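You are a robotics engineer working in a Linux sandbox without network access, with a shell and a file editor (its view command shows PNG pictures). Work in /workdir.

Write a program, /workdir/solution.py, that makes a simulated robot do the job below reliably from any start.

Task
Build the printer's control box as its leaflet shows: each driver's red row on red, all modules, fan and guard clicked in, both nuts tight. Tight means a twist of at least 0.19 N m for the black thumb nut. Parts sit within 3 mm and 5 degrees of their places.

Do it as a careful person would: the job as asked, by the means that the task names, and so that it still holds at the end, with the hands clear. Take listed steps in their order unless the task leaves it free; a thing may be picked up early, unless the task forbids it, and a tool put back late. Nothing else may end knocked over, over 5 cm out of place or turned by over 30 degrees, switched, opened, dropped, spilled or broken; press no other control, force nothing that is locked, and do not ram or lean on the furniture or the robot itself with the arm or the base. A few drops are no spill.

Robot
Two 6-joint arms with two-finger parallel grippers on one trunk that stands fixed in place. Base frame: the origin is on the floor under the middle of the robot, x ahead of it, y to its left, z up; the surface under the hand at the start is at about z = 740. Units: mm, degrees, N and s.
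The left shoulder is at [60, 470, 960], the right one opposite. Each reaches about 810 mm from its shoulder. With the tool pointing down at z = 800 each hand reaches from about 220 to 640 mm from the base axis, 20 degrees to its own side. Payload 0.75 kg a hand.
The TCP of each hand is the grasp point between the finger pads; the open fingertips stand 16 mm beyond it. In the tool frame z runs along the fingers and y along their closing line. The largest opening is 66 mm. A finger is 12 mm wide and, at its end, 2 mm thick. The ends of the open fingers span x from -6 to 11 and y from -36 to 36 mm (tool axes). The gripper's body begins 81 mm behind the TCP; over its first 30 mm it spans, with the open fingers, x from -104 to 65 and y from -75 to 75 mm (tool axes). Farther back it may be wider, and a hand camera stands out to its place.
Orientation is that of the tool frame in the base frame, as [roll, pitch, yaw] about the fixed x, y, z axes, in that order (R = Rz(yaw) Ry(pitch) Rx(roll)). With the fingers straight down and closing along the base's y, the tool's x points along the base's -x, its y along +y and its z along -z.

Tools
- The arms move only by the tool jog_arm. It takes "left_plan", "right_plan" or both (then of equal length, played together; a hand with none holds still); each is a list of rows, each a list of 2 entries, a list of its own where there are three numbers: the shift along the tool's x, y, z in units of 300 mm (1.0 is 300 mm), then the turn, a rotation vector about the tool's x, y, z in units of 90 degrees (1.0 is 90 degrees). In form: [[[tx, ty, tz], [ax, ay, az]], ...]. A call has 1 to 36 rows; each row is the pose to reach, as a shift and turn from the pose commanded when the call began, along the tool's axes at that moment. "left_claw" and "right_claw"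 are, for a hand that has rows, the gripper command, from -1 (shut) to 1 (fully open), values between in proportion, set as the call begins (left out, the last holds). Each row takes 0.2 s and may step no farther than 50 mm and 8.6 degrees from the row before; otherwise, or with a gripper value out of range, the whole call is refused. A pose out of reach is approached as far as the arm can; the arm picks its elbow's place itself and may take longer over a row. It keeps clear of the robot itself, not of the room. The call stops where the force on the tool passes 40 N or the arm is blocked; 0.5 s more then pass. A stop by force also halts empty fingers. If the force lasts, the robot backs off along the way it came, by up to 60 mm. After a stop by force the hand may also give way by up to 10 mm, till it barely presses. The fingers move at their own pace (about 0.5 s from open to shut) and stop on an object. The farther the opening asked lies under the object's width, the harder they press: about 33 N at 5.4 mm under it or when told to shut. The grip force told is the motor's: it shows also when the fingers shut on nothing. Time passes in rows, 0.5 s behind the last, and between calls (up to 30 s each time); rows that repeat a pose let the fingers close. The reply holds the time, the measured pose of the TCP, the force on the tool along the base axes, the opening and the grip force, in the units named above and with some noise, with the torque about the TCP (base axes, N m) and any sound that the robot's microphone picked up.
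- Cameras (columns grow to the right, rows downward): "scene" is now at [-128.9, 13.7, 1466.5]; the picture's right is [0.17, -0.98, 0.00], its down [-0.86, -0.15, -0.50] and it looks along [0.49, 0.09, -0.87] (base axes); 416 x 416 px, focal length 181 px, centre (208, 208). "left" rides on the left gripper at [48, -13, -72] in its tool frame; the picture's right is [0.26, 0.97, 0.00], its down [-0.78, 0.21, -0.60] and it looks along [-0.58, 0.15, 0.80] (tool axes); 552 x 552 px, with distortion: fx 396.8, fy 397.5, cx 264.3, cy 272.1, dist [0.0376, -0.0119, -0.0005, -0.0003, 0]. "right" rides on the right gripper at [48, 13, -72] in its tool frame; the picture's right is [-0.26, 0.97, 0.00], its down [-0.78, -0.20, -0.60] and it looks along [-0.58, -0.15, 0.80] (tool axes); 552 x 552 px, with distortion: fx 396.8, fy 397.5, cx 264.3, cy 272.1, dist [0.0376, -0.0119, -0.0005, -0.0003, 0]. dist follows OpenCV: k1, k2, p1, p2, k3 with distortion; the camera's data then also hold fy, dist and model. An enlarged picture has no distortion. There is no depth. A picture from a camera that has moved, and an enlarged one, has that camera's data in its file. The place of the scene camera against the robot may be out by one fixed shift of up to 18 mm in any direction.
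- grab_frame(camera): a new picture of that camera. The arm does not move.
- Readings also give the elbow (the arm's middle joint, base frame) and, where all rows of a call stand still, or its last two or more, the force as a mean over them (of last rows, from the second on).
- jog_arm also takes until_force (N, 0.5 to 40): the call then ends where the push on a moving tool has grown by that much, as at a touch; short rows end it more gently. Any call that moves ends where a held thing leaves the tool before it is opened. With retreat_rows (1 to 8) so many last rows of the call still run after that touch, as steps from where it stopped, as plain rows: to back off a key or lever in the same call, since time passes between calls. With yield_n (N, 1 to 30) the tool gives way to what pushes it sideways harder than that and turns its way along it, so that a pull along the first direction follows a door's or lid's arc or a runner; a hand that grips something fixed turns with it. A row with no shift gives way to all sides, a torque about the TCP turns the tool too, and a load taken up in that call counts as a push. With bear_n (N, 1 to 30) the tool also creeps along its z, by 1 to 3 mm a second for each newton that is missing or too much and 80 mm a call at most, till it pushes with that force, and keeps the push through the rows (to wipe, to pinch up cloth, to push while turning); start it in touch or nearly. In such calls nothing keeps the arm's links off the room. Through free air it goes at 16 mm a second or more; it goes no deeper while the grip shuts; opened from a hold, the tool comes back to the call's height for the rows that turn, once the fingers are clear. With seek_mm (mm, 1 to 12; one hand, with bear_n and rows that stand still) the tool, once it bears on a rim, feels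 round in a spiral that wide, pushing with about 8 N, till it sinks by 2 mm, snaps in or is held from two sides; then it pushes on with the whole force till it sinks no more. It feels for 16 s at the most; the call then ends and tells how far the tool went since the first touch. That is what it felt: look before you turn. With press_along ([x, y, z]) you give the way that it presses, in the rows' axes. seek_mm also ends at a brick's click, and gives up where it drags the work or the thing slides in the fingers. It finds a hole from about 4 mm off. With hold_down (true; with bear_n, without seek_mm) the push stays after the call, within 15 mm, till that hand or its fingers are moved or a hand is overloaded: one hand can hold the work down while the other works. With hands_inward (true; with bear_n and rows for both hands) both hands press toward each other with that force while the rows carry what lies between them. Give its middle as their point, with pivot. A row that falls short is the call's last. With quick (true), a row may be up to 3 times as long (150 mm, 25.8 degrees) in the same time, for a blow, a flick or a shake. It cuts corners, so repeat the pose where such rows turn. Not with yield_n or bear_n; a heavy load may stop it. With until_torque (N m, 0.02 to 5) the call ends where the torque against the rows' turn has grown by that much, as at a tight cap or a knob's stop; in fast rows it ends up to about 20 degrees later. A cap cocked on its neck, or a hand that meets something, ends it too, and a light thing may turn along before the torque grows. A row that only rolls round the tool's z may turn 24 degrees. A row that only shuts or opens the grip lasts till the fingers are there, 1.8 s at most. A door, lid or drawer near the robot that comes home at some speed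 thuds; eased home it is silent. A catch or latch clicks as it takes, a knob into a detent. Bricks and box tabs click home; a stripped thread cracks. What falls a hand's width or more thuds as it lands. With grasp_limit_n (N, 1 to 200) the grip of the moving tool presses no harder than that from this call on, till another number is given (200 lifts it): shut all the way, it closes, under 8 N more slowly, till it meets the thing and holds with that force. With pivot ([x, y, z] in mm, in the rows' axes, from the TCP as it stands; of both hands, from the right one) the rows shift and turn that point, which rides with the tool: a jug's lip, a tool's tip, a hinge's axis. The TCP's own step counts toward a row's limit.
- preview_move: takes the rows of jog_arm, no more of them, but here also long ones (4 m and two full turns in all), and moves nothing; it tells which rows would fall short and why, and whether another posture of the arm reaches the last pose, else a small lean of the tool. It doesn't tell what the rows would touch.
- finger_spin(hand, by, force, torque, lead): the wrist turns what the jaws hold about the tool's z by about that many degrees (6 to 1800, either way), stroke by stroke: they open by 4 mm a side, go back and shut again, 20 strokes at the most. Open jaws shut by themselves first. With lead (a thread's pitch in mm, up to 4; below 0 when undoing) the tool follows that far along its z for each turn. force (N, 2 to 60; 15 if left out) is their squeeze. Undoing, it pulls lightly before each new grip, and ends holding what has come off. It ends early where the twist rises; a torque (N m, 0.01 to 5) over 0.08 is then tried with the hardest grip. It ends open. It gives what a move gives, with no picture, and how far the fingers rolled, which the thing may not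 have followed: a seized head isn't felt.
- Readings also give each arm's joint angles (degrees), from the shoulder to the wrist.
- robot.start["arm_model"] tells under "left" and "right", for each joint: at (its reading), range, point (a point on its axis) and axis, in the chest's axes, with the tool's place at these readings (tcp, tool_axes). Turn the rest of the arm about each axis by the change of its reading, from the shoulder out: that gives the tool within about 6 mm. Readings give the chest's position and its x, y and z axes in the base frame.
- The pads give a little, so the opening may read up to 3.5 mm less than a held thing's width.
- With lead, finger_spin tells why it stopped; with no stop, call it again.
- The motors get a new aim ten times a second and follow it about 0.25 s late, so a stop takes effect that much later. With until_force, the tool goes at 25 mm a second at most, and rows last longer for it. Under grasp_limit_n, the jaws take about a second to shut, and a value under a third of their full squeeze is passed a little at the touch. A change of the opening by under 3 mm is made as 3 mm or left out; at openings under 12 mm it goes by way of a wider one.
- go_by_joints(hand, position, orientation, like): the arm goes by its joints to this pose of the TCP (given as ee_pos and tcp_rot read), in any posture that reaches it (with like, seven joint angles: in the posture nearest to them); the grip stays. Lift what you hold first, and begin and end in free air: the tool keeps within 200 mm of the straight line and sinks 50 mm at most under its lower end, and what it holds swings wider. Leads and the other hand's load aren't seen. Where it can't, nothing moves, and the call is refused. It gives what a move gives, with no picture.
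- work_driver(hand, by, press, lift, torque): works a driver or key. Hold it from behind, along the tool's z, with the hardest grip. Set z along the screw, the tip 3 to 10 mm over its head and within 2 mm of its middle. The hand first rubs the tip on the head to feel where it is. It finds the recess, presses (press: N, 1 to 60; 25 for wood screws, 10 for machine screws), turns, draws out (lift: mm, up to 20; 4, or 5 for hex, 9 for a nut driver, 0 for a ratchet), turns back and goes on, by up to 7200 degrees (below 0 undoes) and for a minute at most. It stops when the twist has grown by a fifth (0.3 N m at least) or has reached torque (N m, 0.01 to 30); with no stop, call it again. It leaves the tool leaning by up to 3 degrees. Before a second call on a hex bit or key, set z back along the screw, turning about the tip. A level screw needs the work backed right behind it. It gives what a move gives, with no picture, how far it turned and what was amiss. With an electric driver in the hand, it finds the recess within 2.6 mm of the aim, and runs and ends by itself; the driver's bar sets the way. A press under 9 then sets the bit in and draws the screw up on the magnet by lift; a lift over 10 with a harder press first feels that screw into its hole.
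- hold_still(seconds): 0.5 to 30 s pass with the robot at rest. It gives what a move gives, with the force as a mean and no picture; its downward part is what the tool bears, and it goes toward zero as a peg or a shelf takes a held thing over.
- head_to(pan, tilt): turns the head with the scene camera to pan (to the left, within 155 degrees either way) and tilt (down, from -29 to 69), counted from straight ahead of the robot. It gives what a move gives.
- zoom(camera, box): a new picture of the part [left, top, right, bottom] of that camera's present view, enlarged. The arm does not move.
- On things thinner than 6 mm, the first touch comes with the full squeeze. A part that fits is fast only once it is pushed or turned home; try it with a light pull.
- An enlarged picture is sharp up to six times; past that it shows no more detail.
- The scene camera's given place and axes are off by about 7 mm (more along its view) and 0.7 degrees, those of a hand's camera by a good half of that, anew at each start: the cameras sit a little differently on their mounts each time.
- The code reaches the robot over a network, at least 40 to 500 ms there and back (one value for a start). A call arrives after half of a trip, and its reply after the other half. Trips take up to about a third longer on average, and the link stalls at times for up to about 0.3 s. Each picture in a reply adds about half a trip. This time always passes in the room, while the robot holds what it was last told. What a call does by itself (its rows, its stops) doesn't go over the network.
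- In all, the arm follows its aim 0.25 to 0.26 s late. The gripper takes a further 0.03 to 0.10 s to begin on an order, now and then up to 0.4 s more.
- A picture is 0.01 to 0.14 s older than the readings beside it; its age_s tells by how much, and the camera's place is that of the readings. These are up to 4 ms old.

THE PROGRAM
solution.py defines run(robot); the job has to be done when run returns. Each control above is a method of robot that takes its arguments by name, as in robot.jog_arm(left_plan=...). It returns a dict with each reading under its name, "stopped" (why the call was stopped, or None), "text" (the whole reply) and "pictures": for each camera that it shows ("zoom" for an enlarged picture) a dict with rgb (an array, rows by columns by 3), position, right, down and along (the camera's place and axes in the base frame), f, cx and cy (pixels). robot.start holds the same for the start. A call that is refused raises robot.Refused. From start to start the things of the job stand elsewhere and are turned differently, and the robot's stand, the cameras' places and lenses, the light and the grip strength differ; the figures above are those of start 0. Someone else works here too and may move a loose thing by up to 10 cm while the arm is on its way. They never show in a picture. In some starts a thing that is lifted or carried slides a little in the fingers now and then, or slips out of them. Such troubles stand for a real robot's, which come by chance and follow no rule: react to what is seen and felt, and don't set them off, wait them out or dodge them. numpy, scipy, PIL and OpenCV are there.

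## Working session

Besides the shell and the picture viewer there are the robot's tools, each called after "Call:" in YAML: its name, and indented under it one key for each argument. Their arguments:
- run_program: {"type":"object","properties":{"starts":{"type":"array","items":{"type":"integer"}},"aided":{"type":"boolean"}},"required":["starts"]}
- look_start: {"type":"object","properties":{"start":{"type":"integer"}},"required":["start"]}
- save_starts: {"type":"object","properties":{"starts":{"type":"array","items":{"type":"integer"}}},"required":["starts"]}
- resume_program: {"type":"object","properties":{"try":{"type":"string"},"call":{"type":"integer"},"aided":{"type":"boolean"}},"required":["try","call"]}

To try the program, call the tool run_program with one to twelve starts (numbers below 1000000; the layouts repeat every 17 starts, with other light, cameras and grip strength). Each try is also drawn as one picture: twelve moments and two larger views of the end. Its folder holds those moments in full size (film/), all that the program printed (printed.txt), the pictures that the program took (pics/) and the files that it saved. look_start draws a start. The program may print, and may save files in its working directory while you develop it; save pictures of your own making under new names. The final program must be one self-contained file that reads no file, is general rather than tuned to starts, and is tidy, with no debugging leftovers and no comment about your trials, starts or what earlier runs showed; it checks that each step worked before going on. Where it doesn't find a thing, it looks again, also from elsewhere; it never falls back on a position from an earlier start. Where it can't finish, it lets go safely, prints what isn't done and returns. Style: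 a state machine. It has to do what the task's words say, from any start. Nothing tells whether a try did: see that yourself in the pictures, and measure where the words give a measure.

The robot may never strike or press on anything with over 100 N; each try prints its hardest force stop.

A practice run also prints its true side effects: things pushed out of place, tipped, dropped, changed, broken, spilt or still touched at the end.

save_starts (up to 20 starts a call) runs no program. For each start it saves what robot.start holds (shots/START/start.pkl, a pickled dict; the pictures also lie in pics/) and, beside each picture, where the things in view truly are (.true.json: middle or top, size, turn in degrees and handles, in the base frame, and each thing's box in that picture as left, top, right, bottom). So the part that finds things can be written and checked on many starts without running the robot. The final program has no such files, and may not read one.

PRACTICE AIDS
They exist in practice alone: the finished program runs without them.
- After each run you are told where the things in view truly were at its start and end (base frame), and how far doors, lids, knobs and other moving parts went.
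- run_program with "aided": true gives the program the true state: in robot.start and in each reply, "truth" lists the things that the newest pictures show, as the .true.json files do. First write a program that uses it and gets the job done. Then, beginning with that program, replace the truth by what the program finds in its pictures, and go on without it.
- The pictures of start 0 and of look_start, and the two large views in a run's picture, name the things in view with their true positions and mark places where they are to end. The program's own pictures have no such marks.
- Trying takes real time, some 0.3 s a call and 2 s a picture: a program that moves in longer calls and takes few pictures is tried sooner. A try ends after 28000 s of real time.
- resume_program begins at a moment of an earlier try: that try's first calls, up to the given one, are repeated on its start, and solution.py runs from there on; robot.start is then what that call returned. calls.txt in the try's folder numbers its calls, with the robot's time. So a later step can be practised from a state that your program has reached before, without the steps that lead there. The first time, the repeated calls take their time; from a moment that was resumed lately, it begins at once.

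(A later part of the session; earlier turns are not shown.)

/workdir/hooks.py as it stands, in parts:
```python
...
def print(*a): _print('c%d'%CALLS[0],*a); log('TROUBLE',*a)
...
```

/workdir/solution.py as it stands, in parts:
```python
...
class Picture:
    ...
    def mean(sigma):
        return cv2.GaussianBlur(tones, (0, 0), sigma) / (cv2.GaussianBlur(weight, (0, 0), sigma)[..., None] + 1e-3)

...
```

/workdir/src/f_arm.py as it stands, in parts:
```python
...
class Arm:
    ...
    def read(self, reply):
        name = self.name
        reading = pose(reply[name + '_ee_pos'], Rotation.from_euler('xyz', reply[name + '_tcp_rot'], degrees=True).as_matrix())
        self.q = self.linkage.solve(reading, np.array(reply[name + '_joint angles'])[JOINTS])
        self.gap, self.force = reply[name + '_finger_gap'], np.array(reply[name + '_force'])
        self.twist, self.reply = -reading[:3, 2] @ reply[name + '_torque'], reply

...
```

View /workdir/pics/m.png

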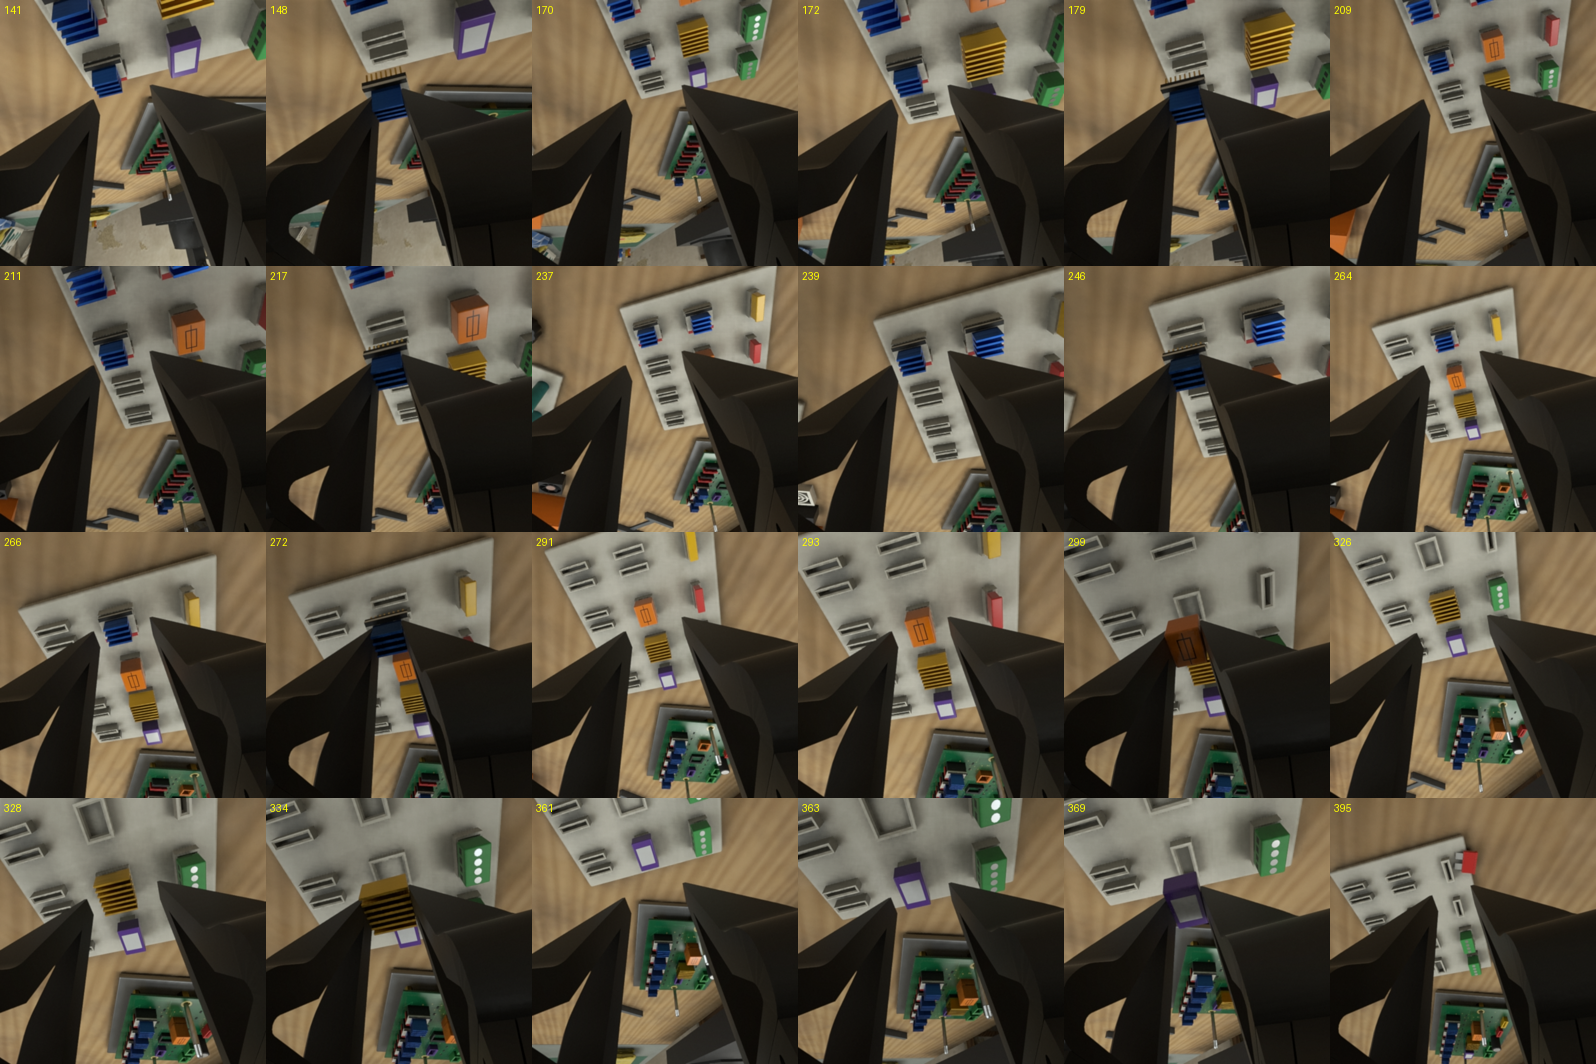

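```bash
cd /workdir && python - <<'EOF'
from PIL import Image, ImageDraw
import json
ids=[291,293,299]
W=552
M=Image.new('RGB',(3*W,W))
for k,i in enumerate(ids):
    im=Image.open(f'runs/083_start188/pics/{i}_zoom.png').convert('RGB').resize((W,W))
    ImageDraw.Draw(im).text((4,4),str(i),fill=(255,255,0))
    M.paste(im,(k*W,0)); print(open(f'runs/083_start188/pics/{i}_zoom.json').read())
M.save('pics/m.png')
EOF
sed -n '240,262p' runs/083_start188/calls.txt | tr '\n' ';'; echo; for s in 171 154 137 120 103; do ls -d runs/*_start$s 2>/dev/null; done
```

```text
{"position": [462.6, -229.5, 923.2], "right": [-0.9516, -0.3052, -0.036], "down": [-0.2687, 0.7693, 0.5797], "along": [-0.1491, 0.5613, -0.814], "f": 402.8, "cx": 264.3, "cy": 271.8, "age_s": 0.101}
{"position": [465.8, -219.7, 874.9], "right": [-0.9484, -0.312, -0.0579], "down": [-0.2852, 0.7578, 0.5868], "along": [-0.1391, 0.573, -0.8076], "f": 402.8, "cx": 264.3, "cy": 271.8, "age_s": 0.094}
{"position": [461.8, -211.9, 869.3], "right": [-0.9495, -0.3075, -0.061], "down": [-0.2831, 0.7572, 0.5886], "along": [-0.1347, 0.5763, -0.8061], "f": 402.8, "cx": 264.3, "cy": 271.8, "age_s": 0.095}
240 504.1 s jog_arm;241 505.3 s jog_arm;242 506.5 s jog_arm;243 511.3 s jog_arm;244 516.1 s jog_arm;245 517.3 s jog_arm;246 518.7 s jog_arm;247 521.5 s jog_arm;248 521.7 s zoom;249 526.5 s jog_arm;250 526.8 s zoom;251 529.8 s jog_arm;252 530.1 s zoom;253 532.1 s jog_arm;254 533.7 s jog_arm;255 535.1 s jog_arm;256 536.2 s jog_arm;257 538.4 s jog_arm;258 538.7 s zoom;259 544.5 s jog_arm;260 544.8 s zoom;261 548.1 s jog_arm;262 548.4 s zoom;
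runs/080_start171
runs/078_start154
runs/076_start137
runs/065_start120
runs/060_start103
runs/062_start103
```

View /workdir/pics/m.png

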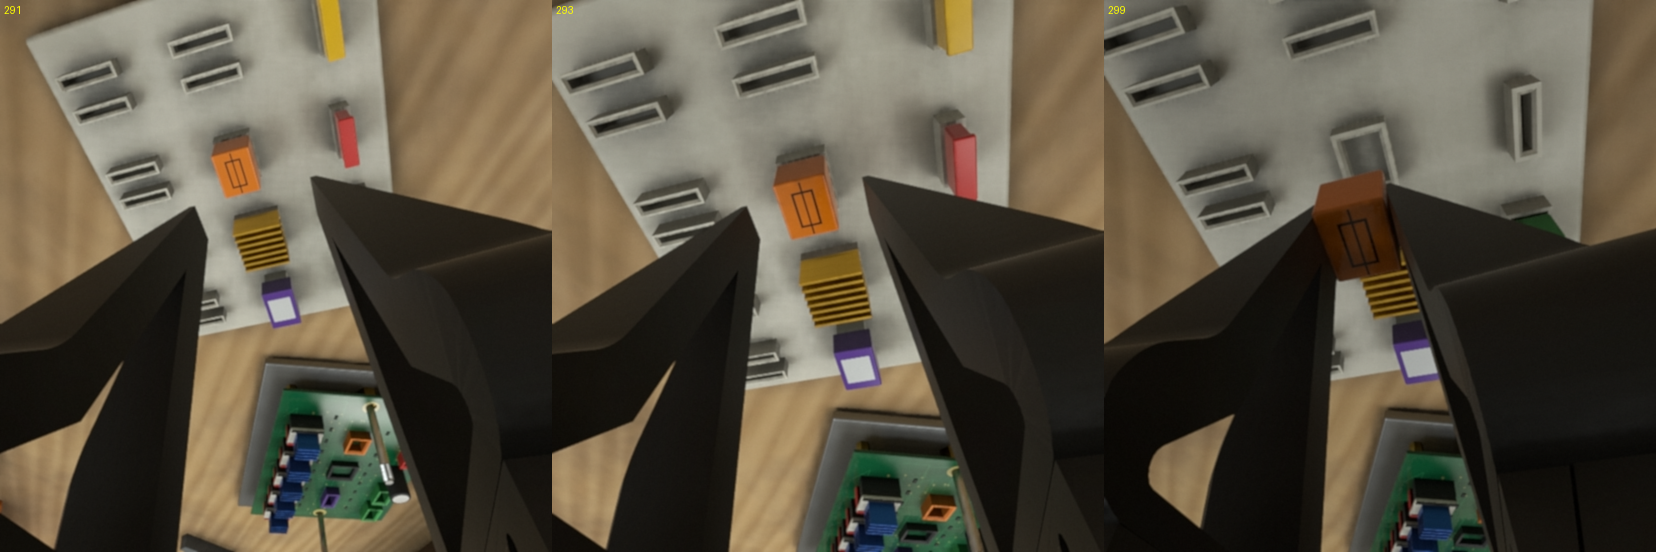

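```bash
cd /workdir && cmp solution.py runs/083_start177/solution.py && python - <<'EOF'
from PIL import Image, ImageDraw
import glob,os,numpy as np,cv2
W=400
M=Image.new('RGB',(4*W,3*W)); E=Image.new('RGB',(4*W,3*W))
for k,s in enumerate(range(177,188)):
    fs=sorted(glob.glob(f'runs/083_start{s}/pics/*_zoom.png'),key=lambda f:int(os.path.basename(f).split('_')[0]))
    pick=None
    for f in fs[::-1]:
        im=cv2.imread(f); h=cv2.cvtColor(im,cv2.COLOR_BGR2HSV)
        g=((h[...,0]>55)&(h[...,0]<85)&(h[...,1]>70)&(h[...,2]>35)).mean()
        b=((h[...,0]>100)&(h[...,0]<125)&(h[...,1]>140)&(h[...,2]>50)).mean()
        if g>0.06 and b>0.006: pick=f; break
    im=Image.open(pick).convert('RGB').resize((W,W)); ImageDraw.Draw(im).text((4,4),f'{s} {os.path.basename(pick)}',fill=(255,255,0))
    M.paste(im,(k%4*W,k//4*W))
    last=sorted(glob.glob(f'runs/083_start{s}/film/*.png'))[-1]
    im=Image.open(last).convert('RGB'); w,h=im.size
    im=im.crop((int(.3*w),int(.36*h),int(.66*w),int(.72*h))).resize((W,W),Image.LANCZOS); ImageDraw.Draw(im).text((4,4),f'{s} {os.path.basename(last)}',fill=(255,255,0))
    E.paste(im,(k%4*W,k//4*W))
M.save('pics/m.png'); E.save('pics/e.png')
EOF
```

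```text
(no output)
```

View /workdir/pics/m.png

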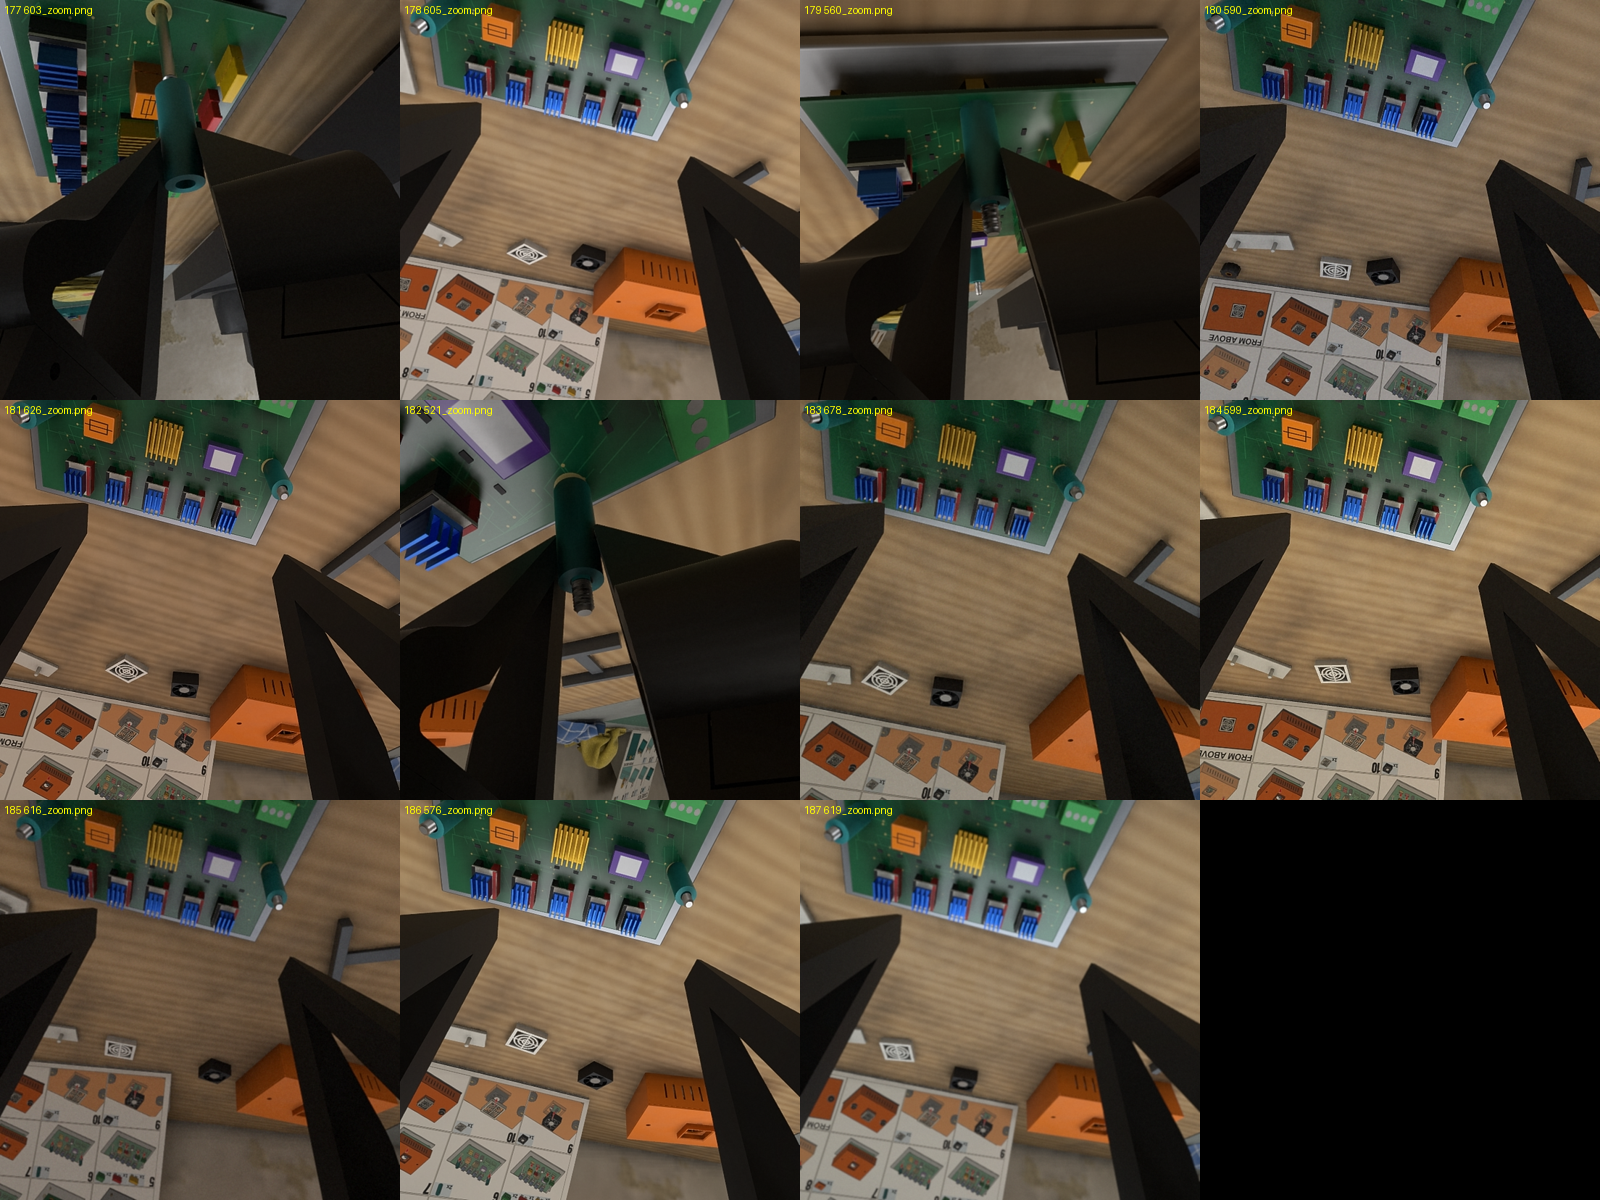

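View /workdir/pics/e.png

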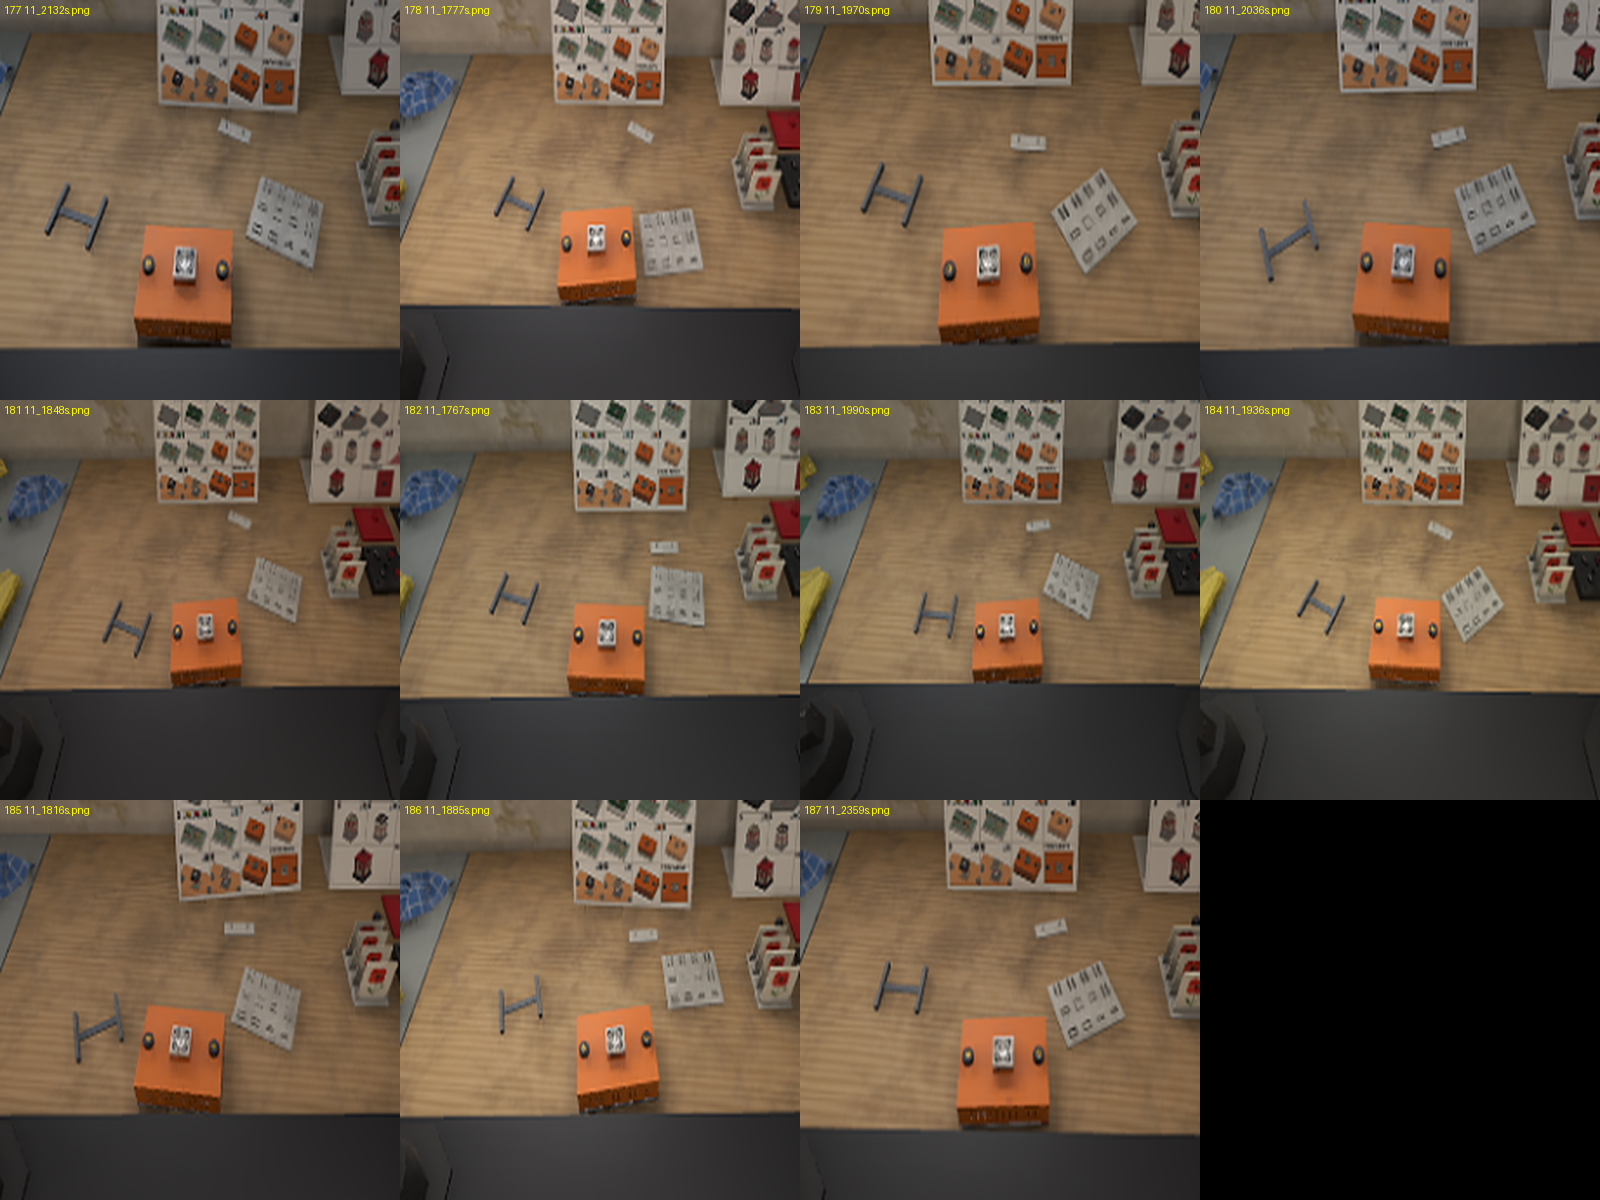

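```bash
cd /workdir && python - <<'EOF'
from PIL import Image, ImageDraw
import glob,os,numpy as np,cv2
def files(s): return sorted(glob.glob(f'runs/083_start{s}/pics/*_zoom.png'),key=lambda f:int(os.path.basename(f).split('_')[0]))
num=lambda f:int(os.path.basename(f).split('_')[0])
W=200
rows=[(183,[f for f in files(183) if 545<num(f)<680][-24:]),(184,[f for f in files(184) if 505<num(f)<600][:16]),(187,[f for f in files(187) if 95<num(f)<175][:16])]
M=Image.new('RGB',(8*W,7*W)); k=0
for s,fs in rows:
    for f in fs:
        im=Image.open(f).convert('RGB').resize((W,W)); ImageDraw.Draw(im).text((3,3),f'{s}:{num(f)}',fill=(255,255,0))
        M.paste(im,(k%8*W,k//8*W)); k+=1
    k=(k+7)//8*8
M.save('pics/m.png')
EOF
```

```text
(no output)
```

View /workdir/pics/m.png

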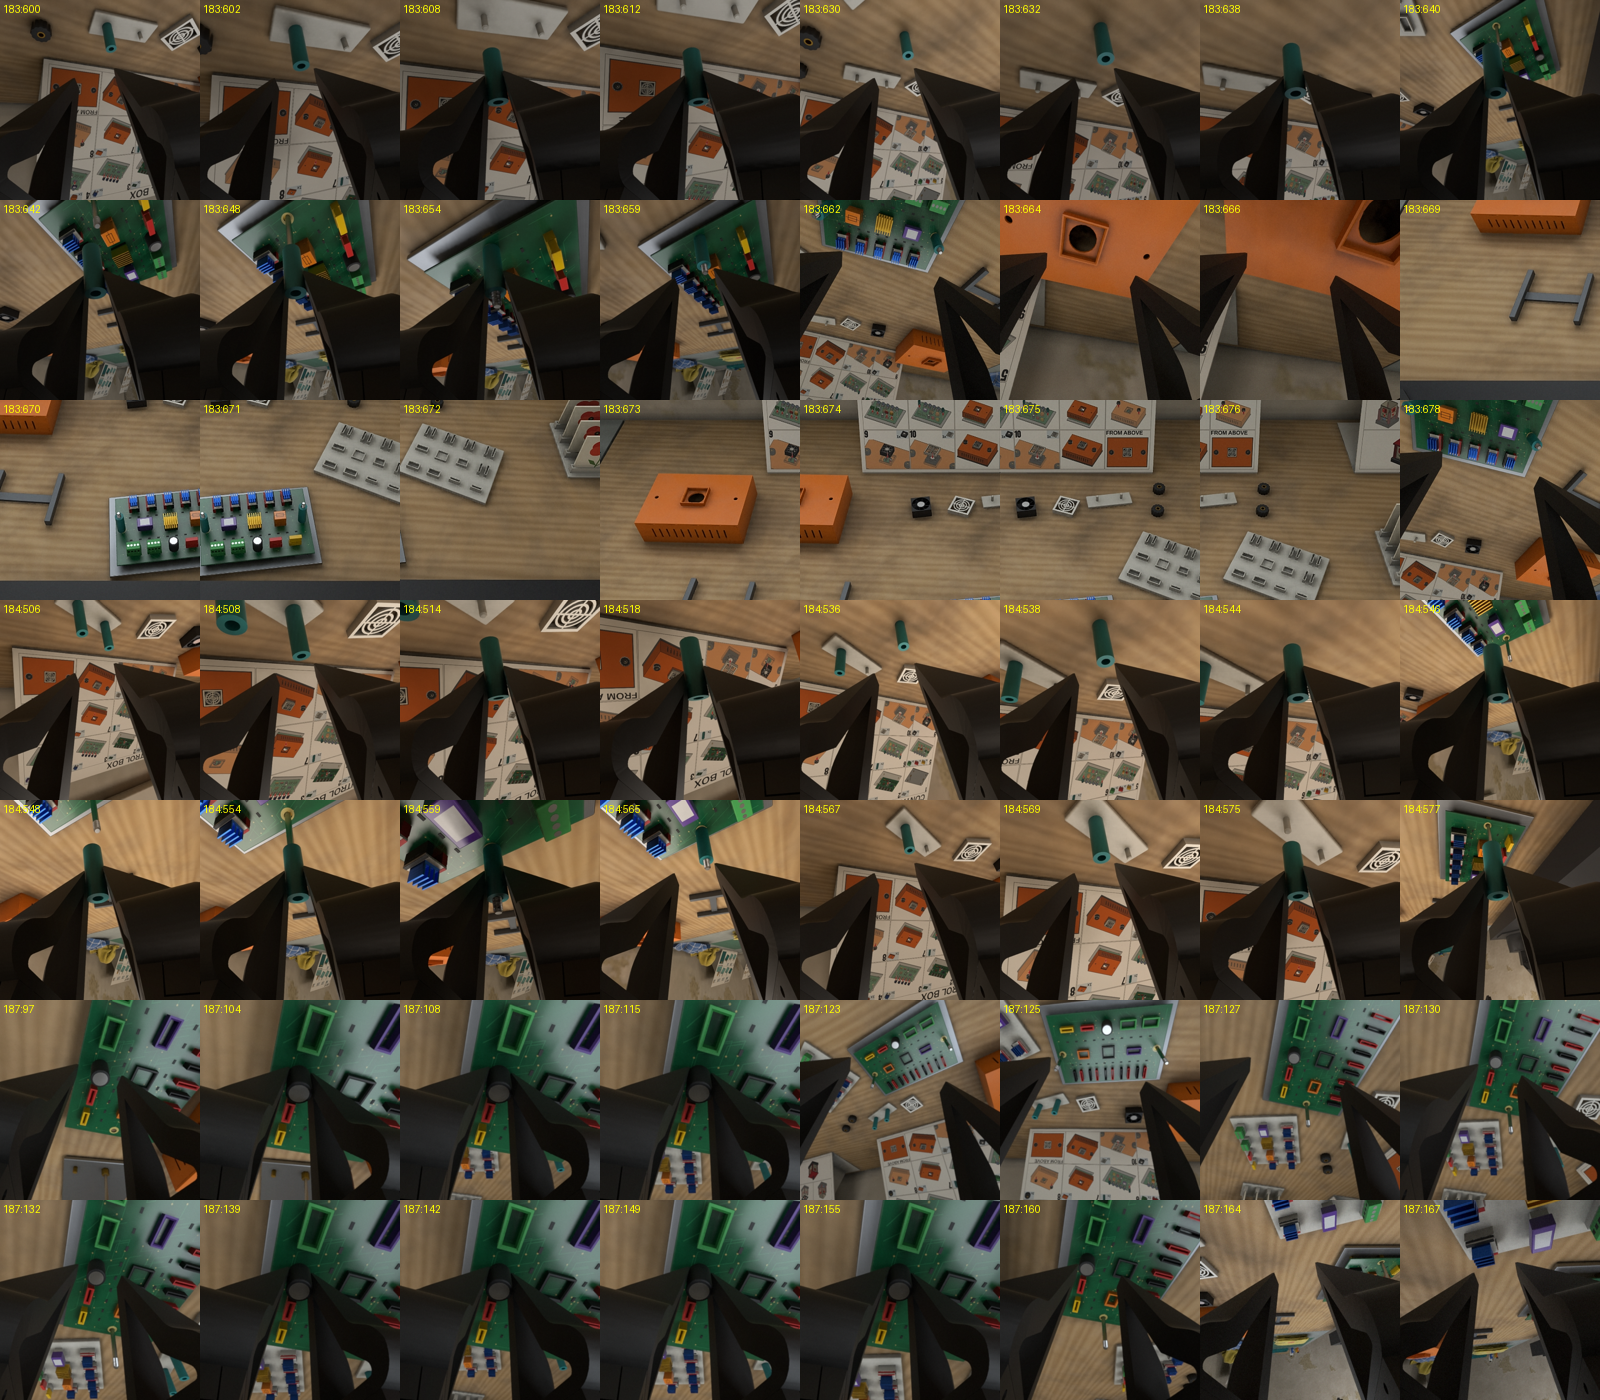

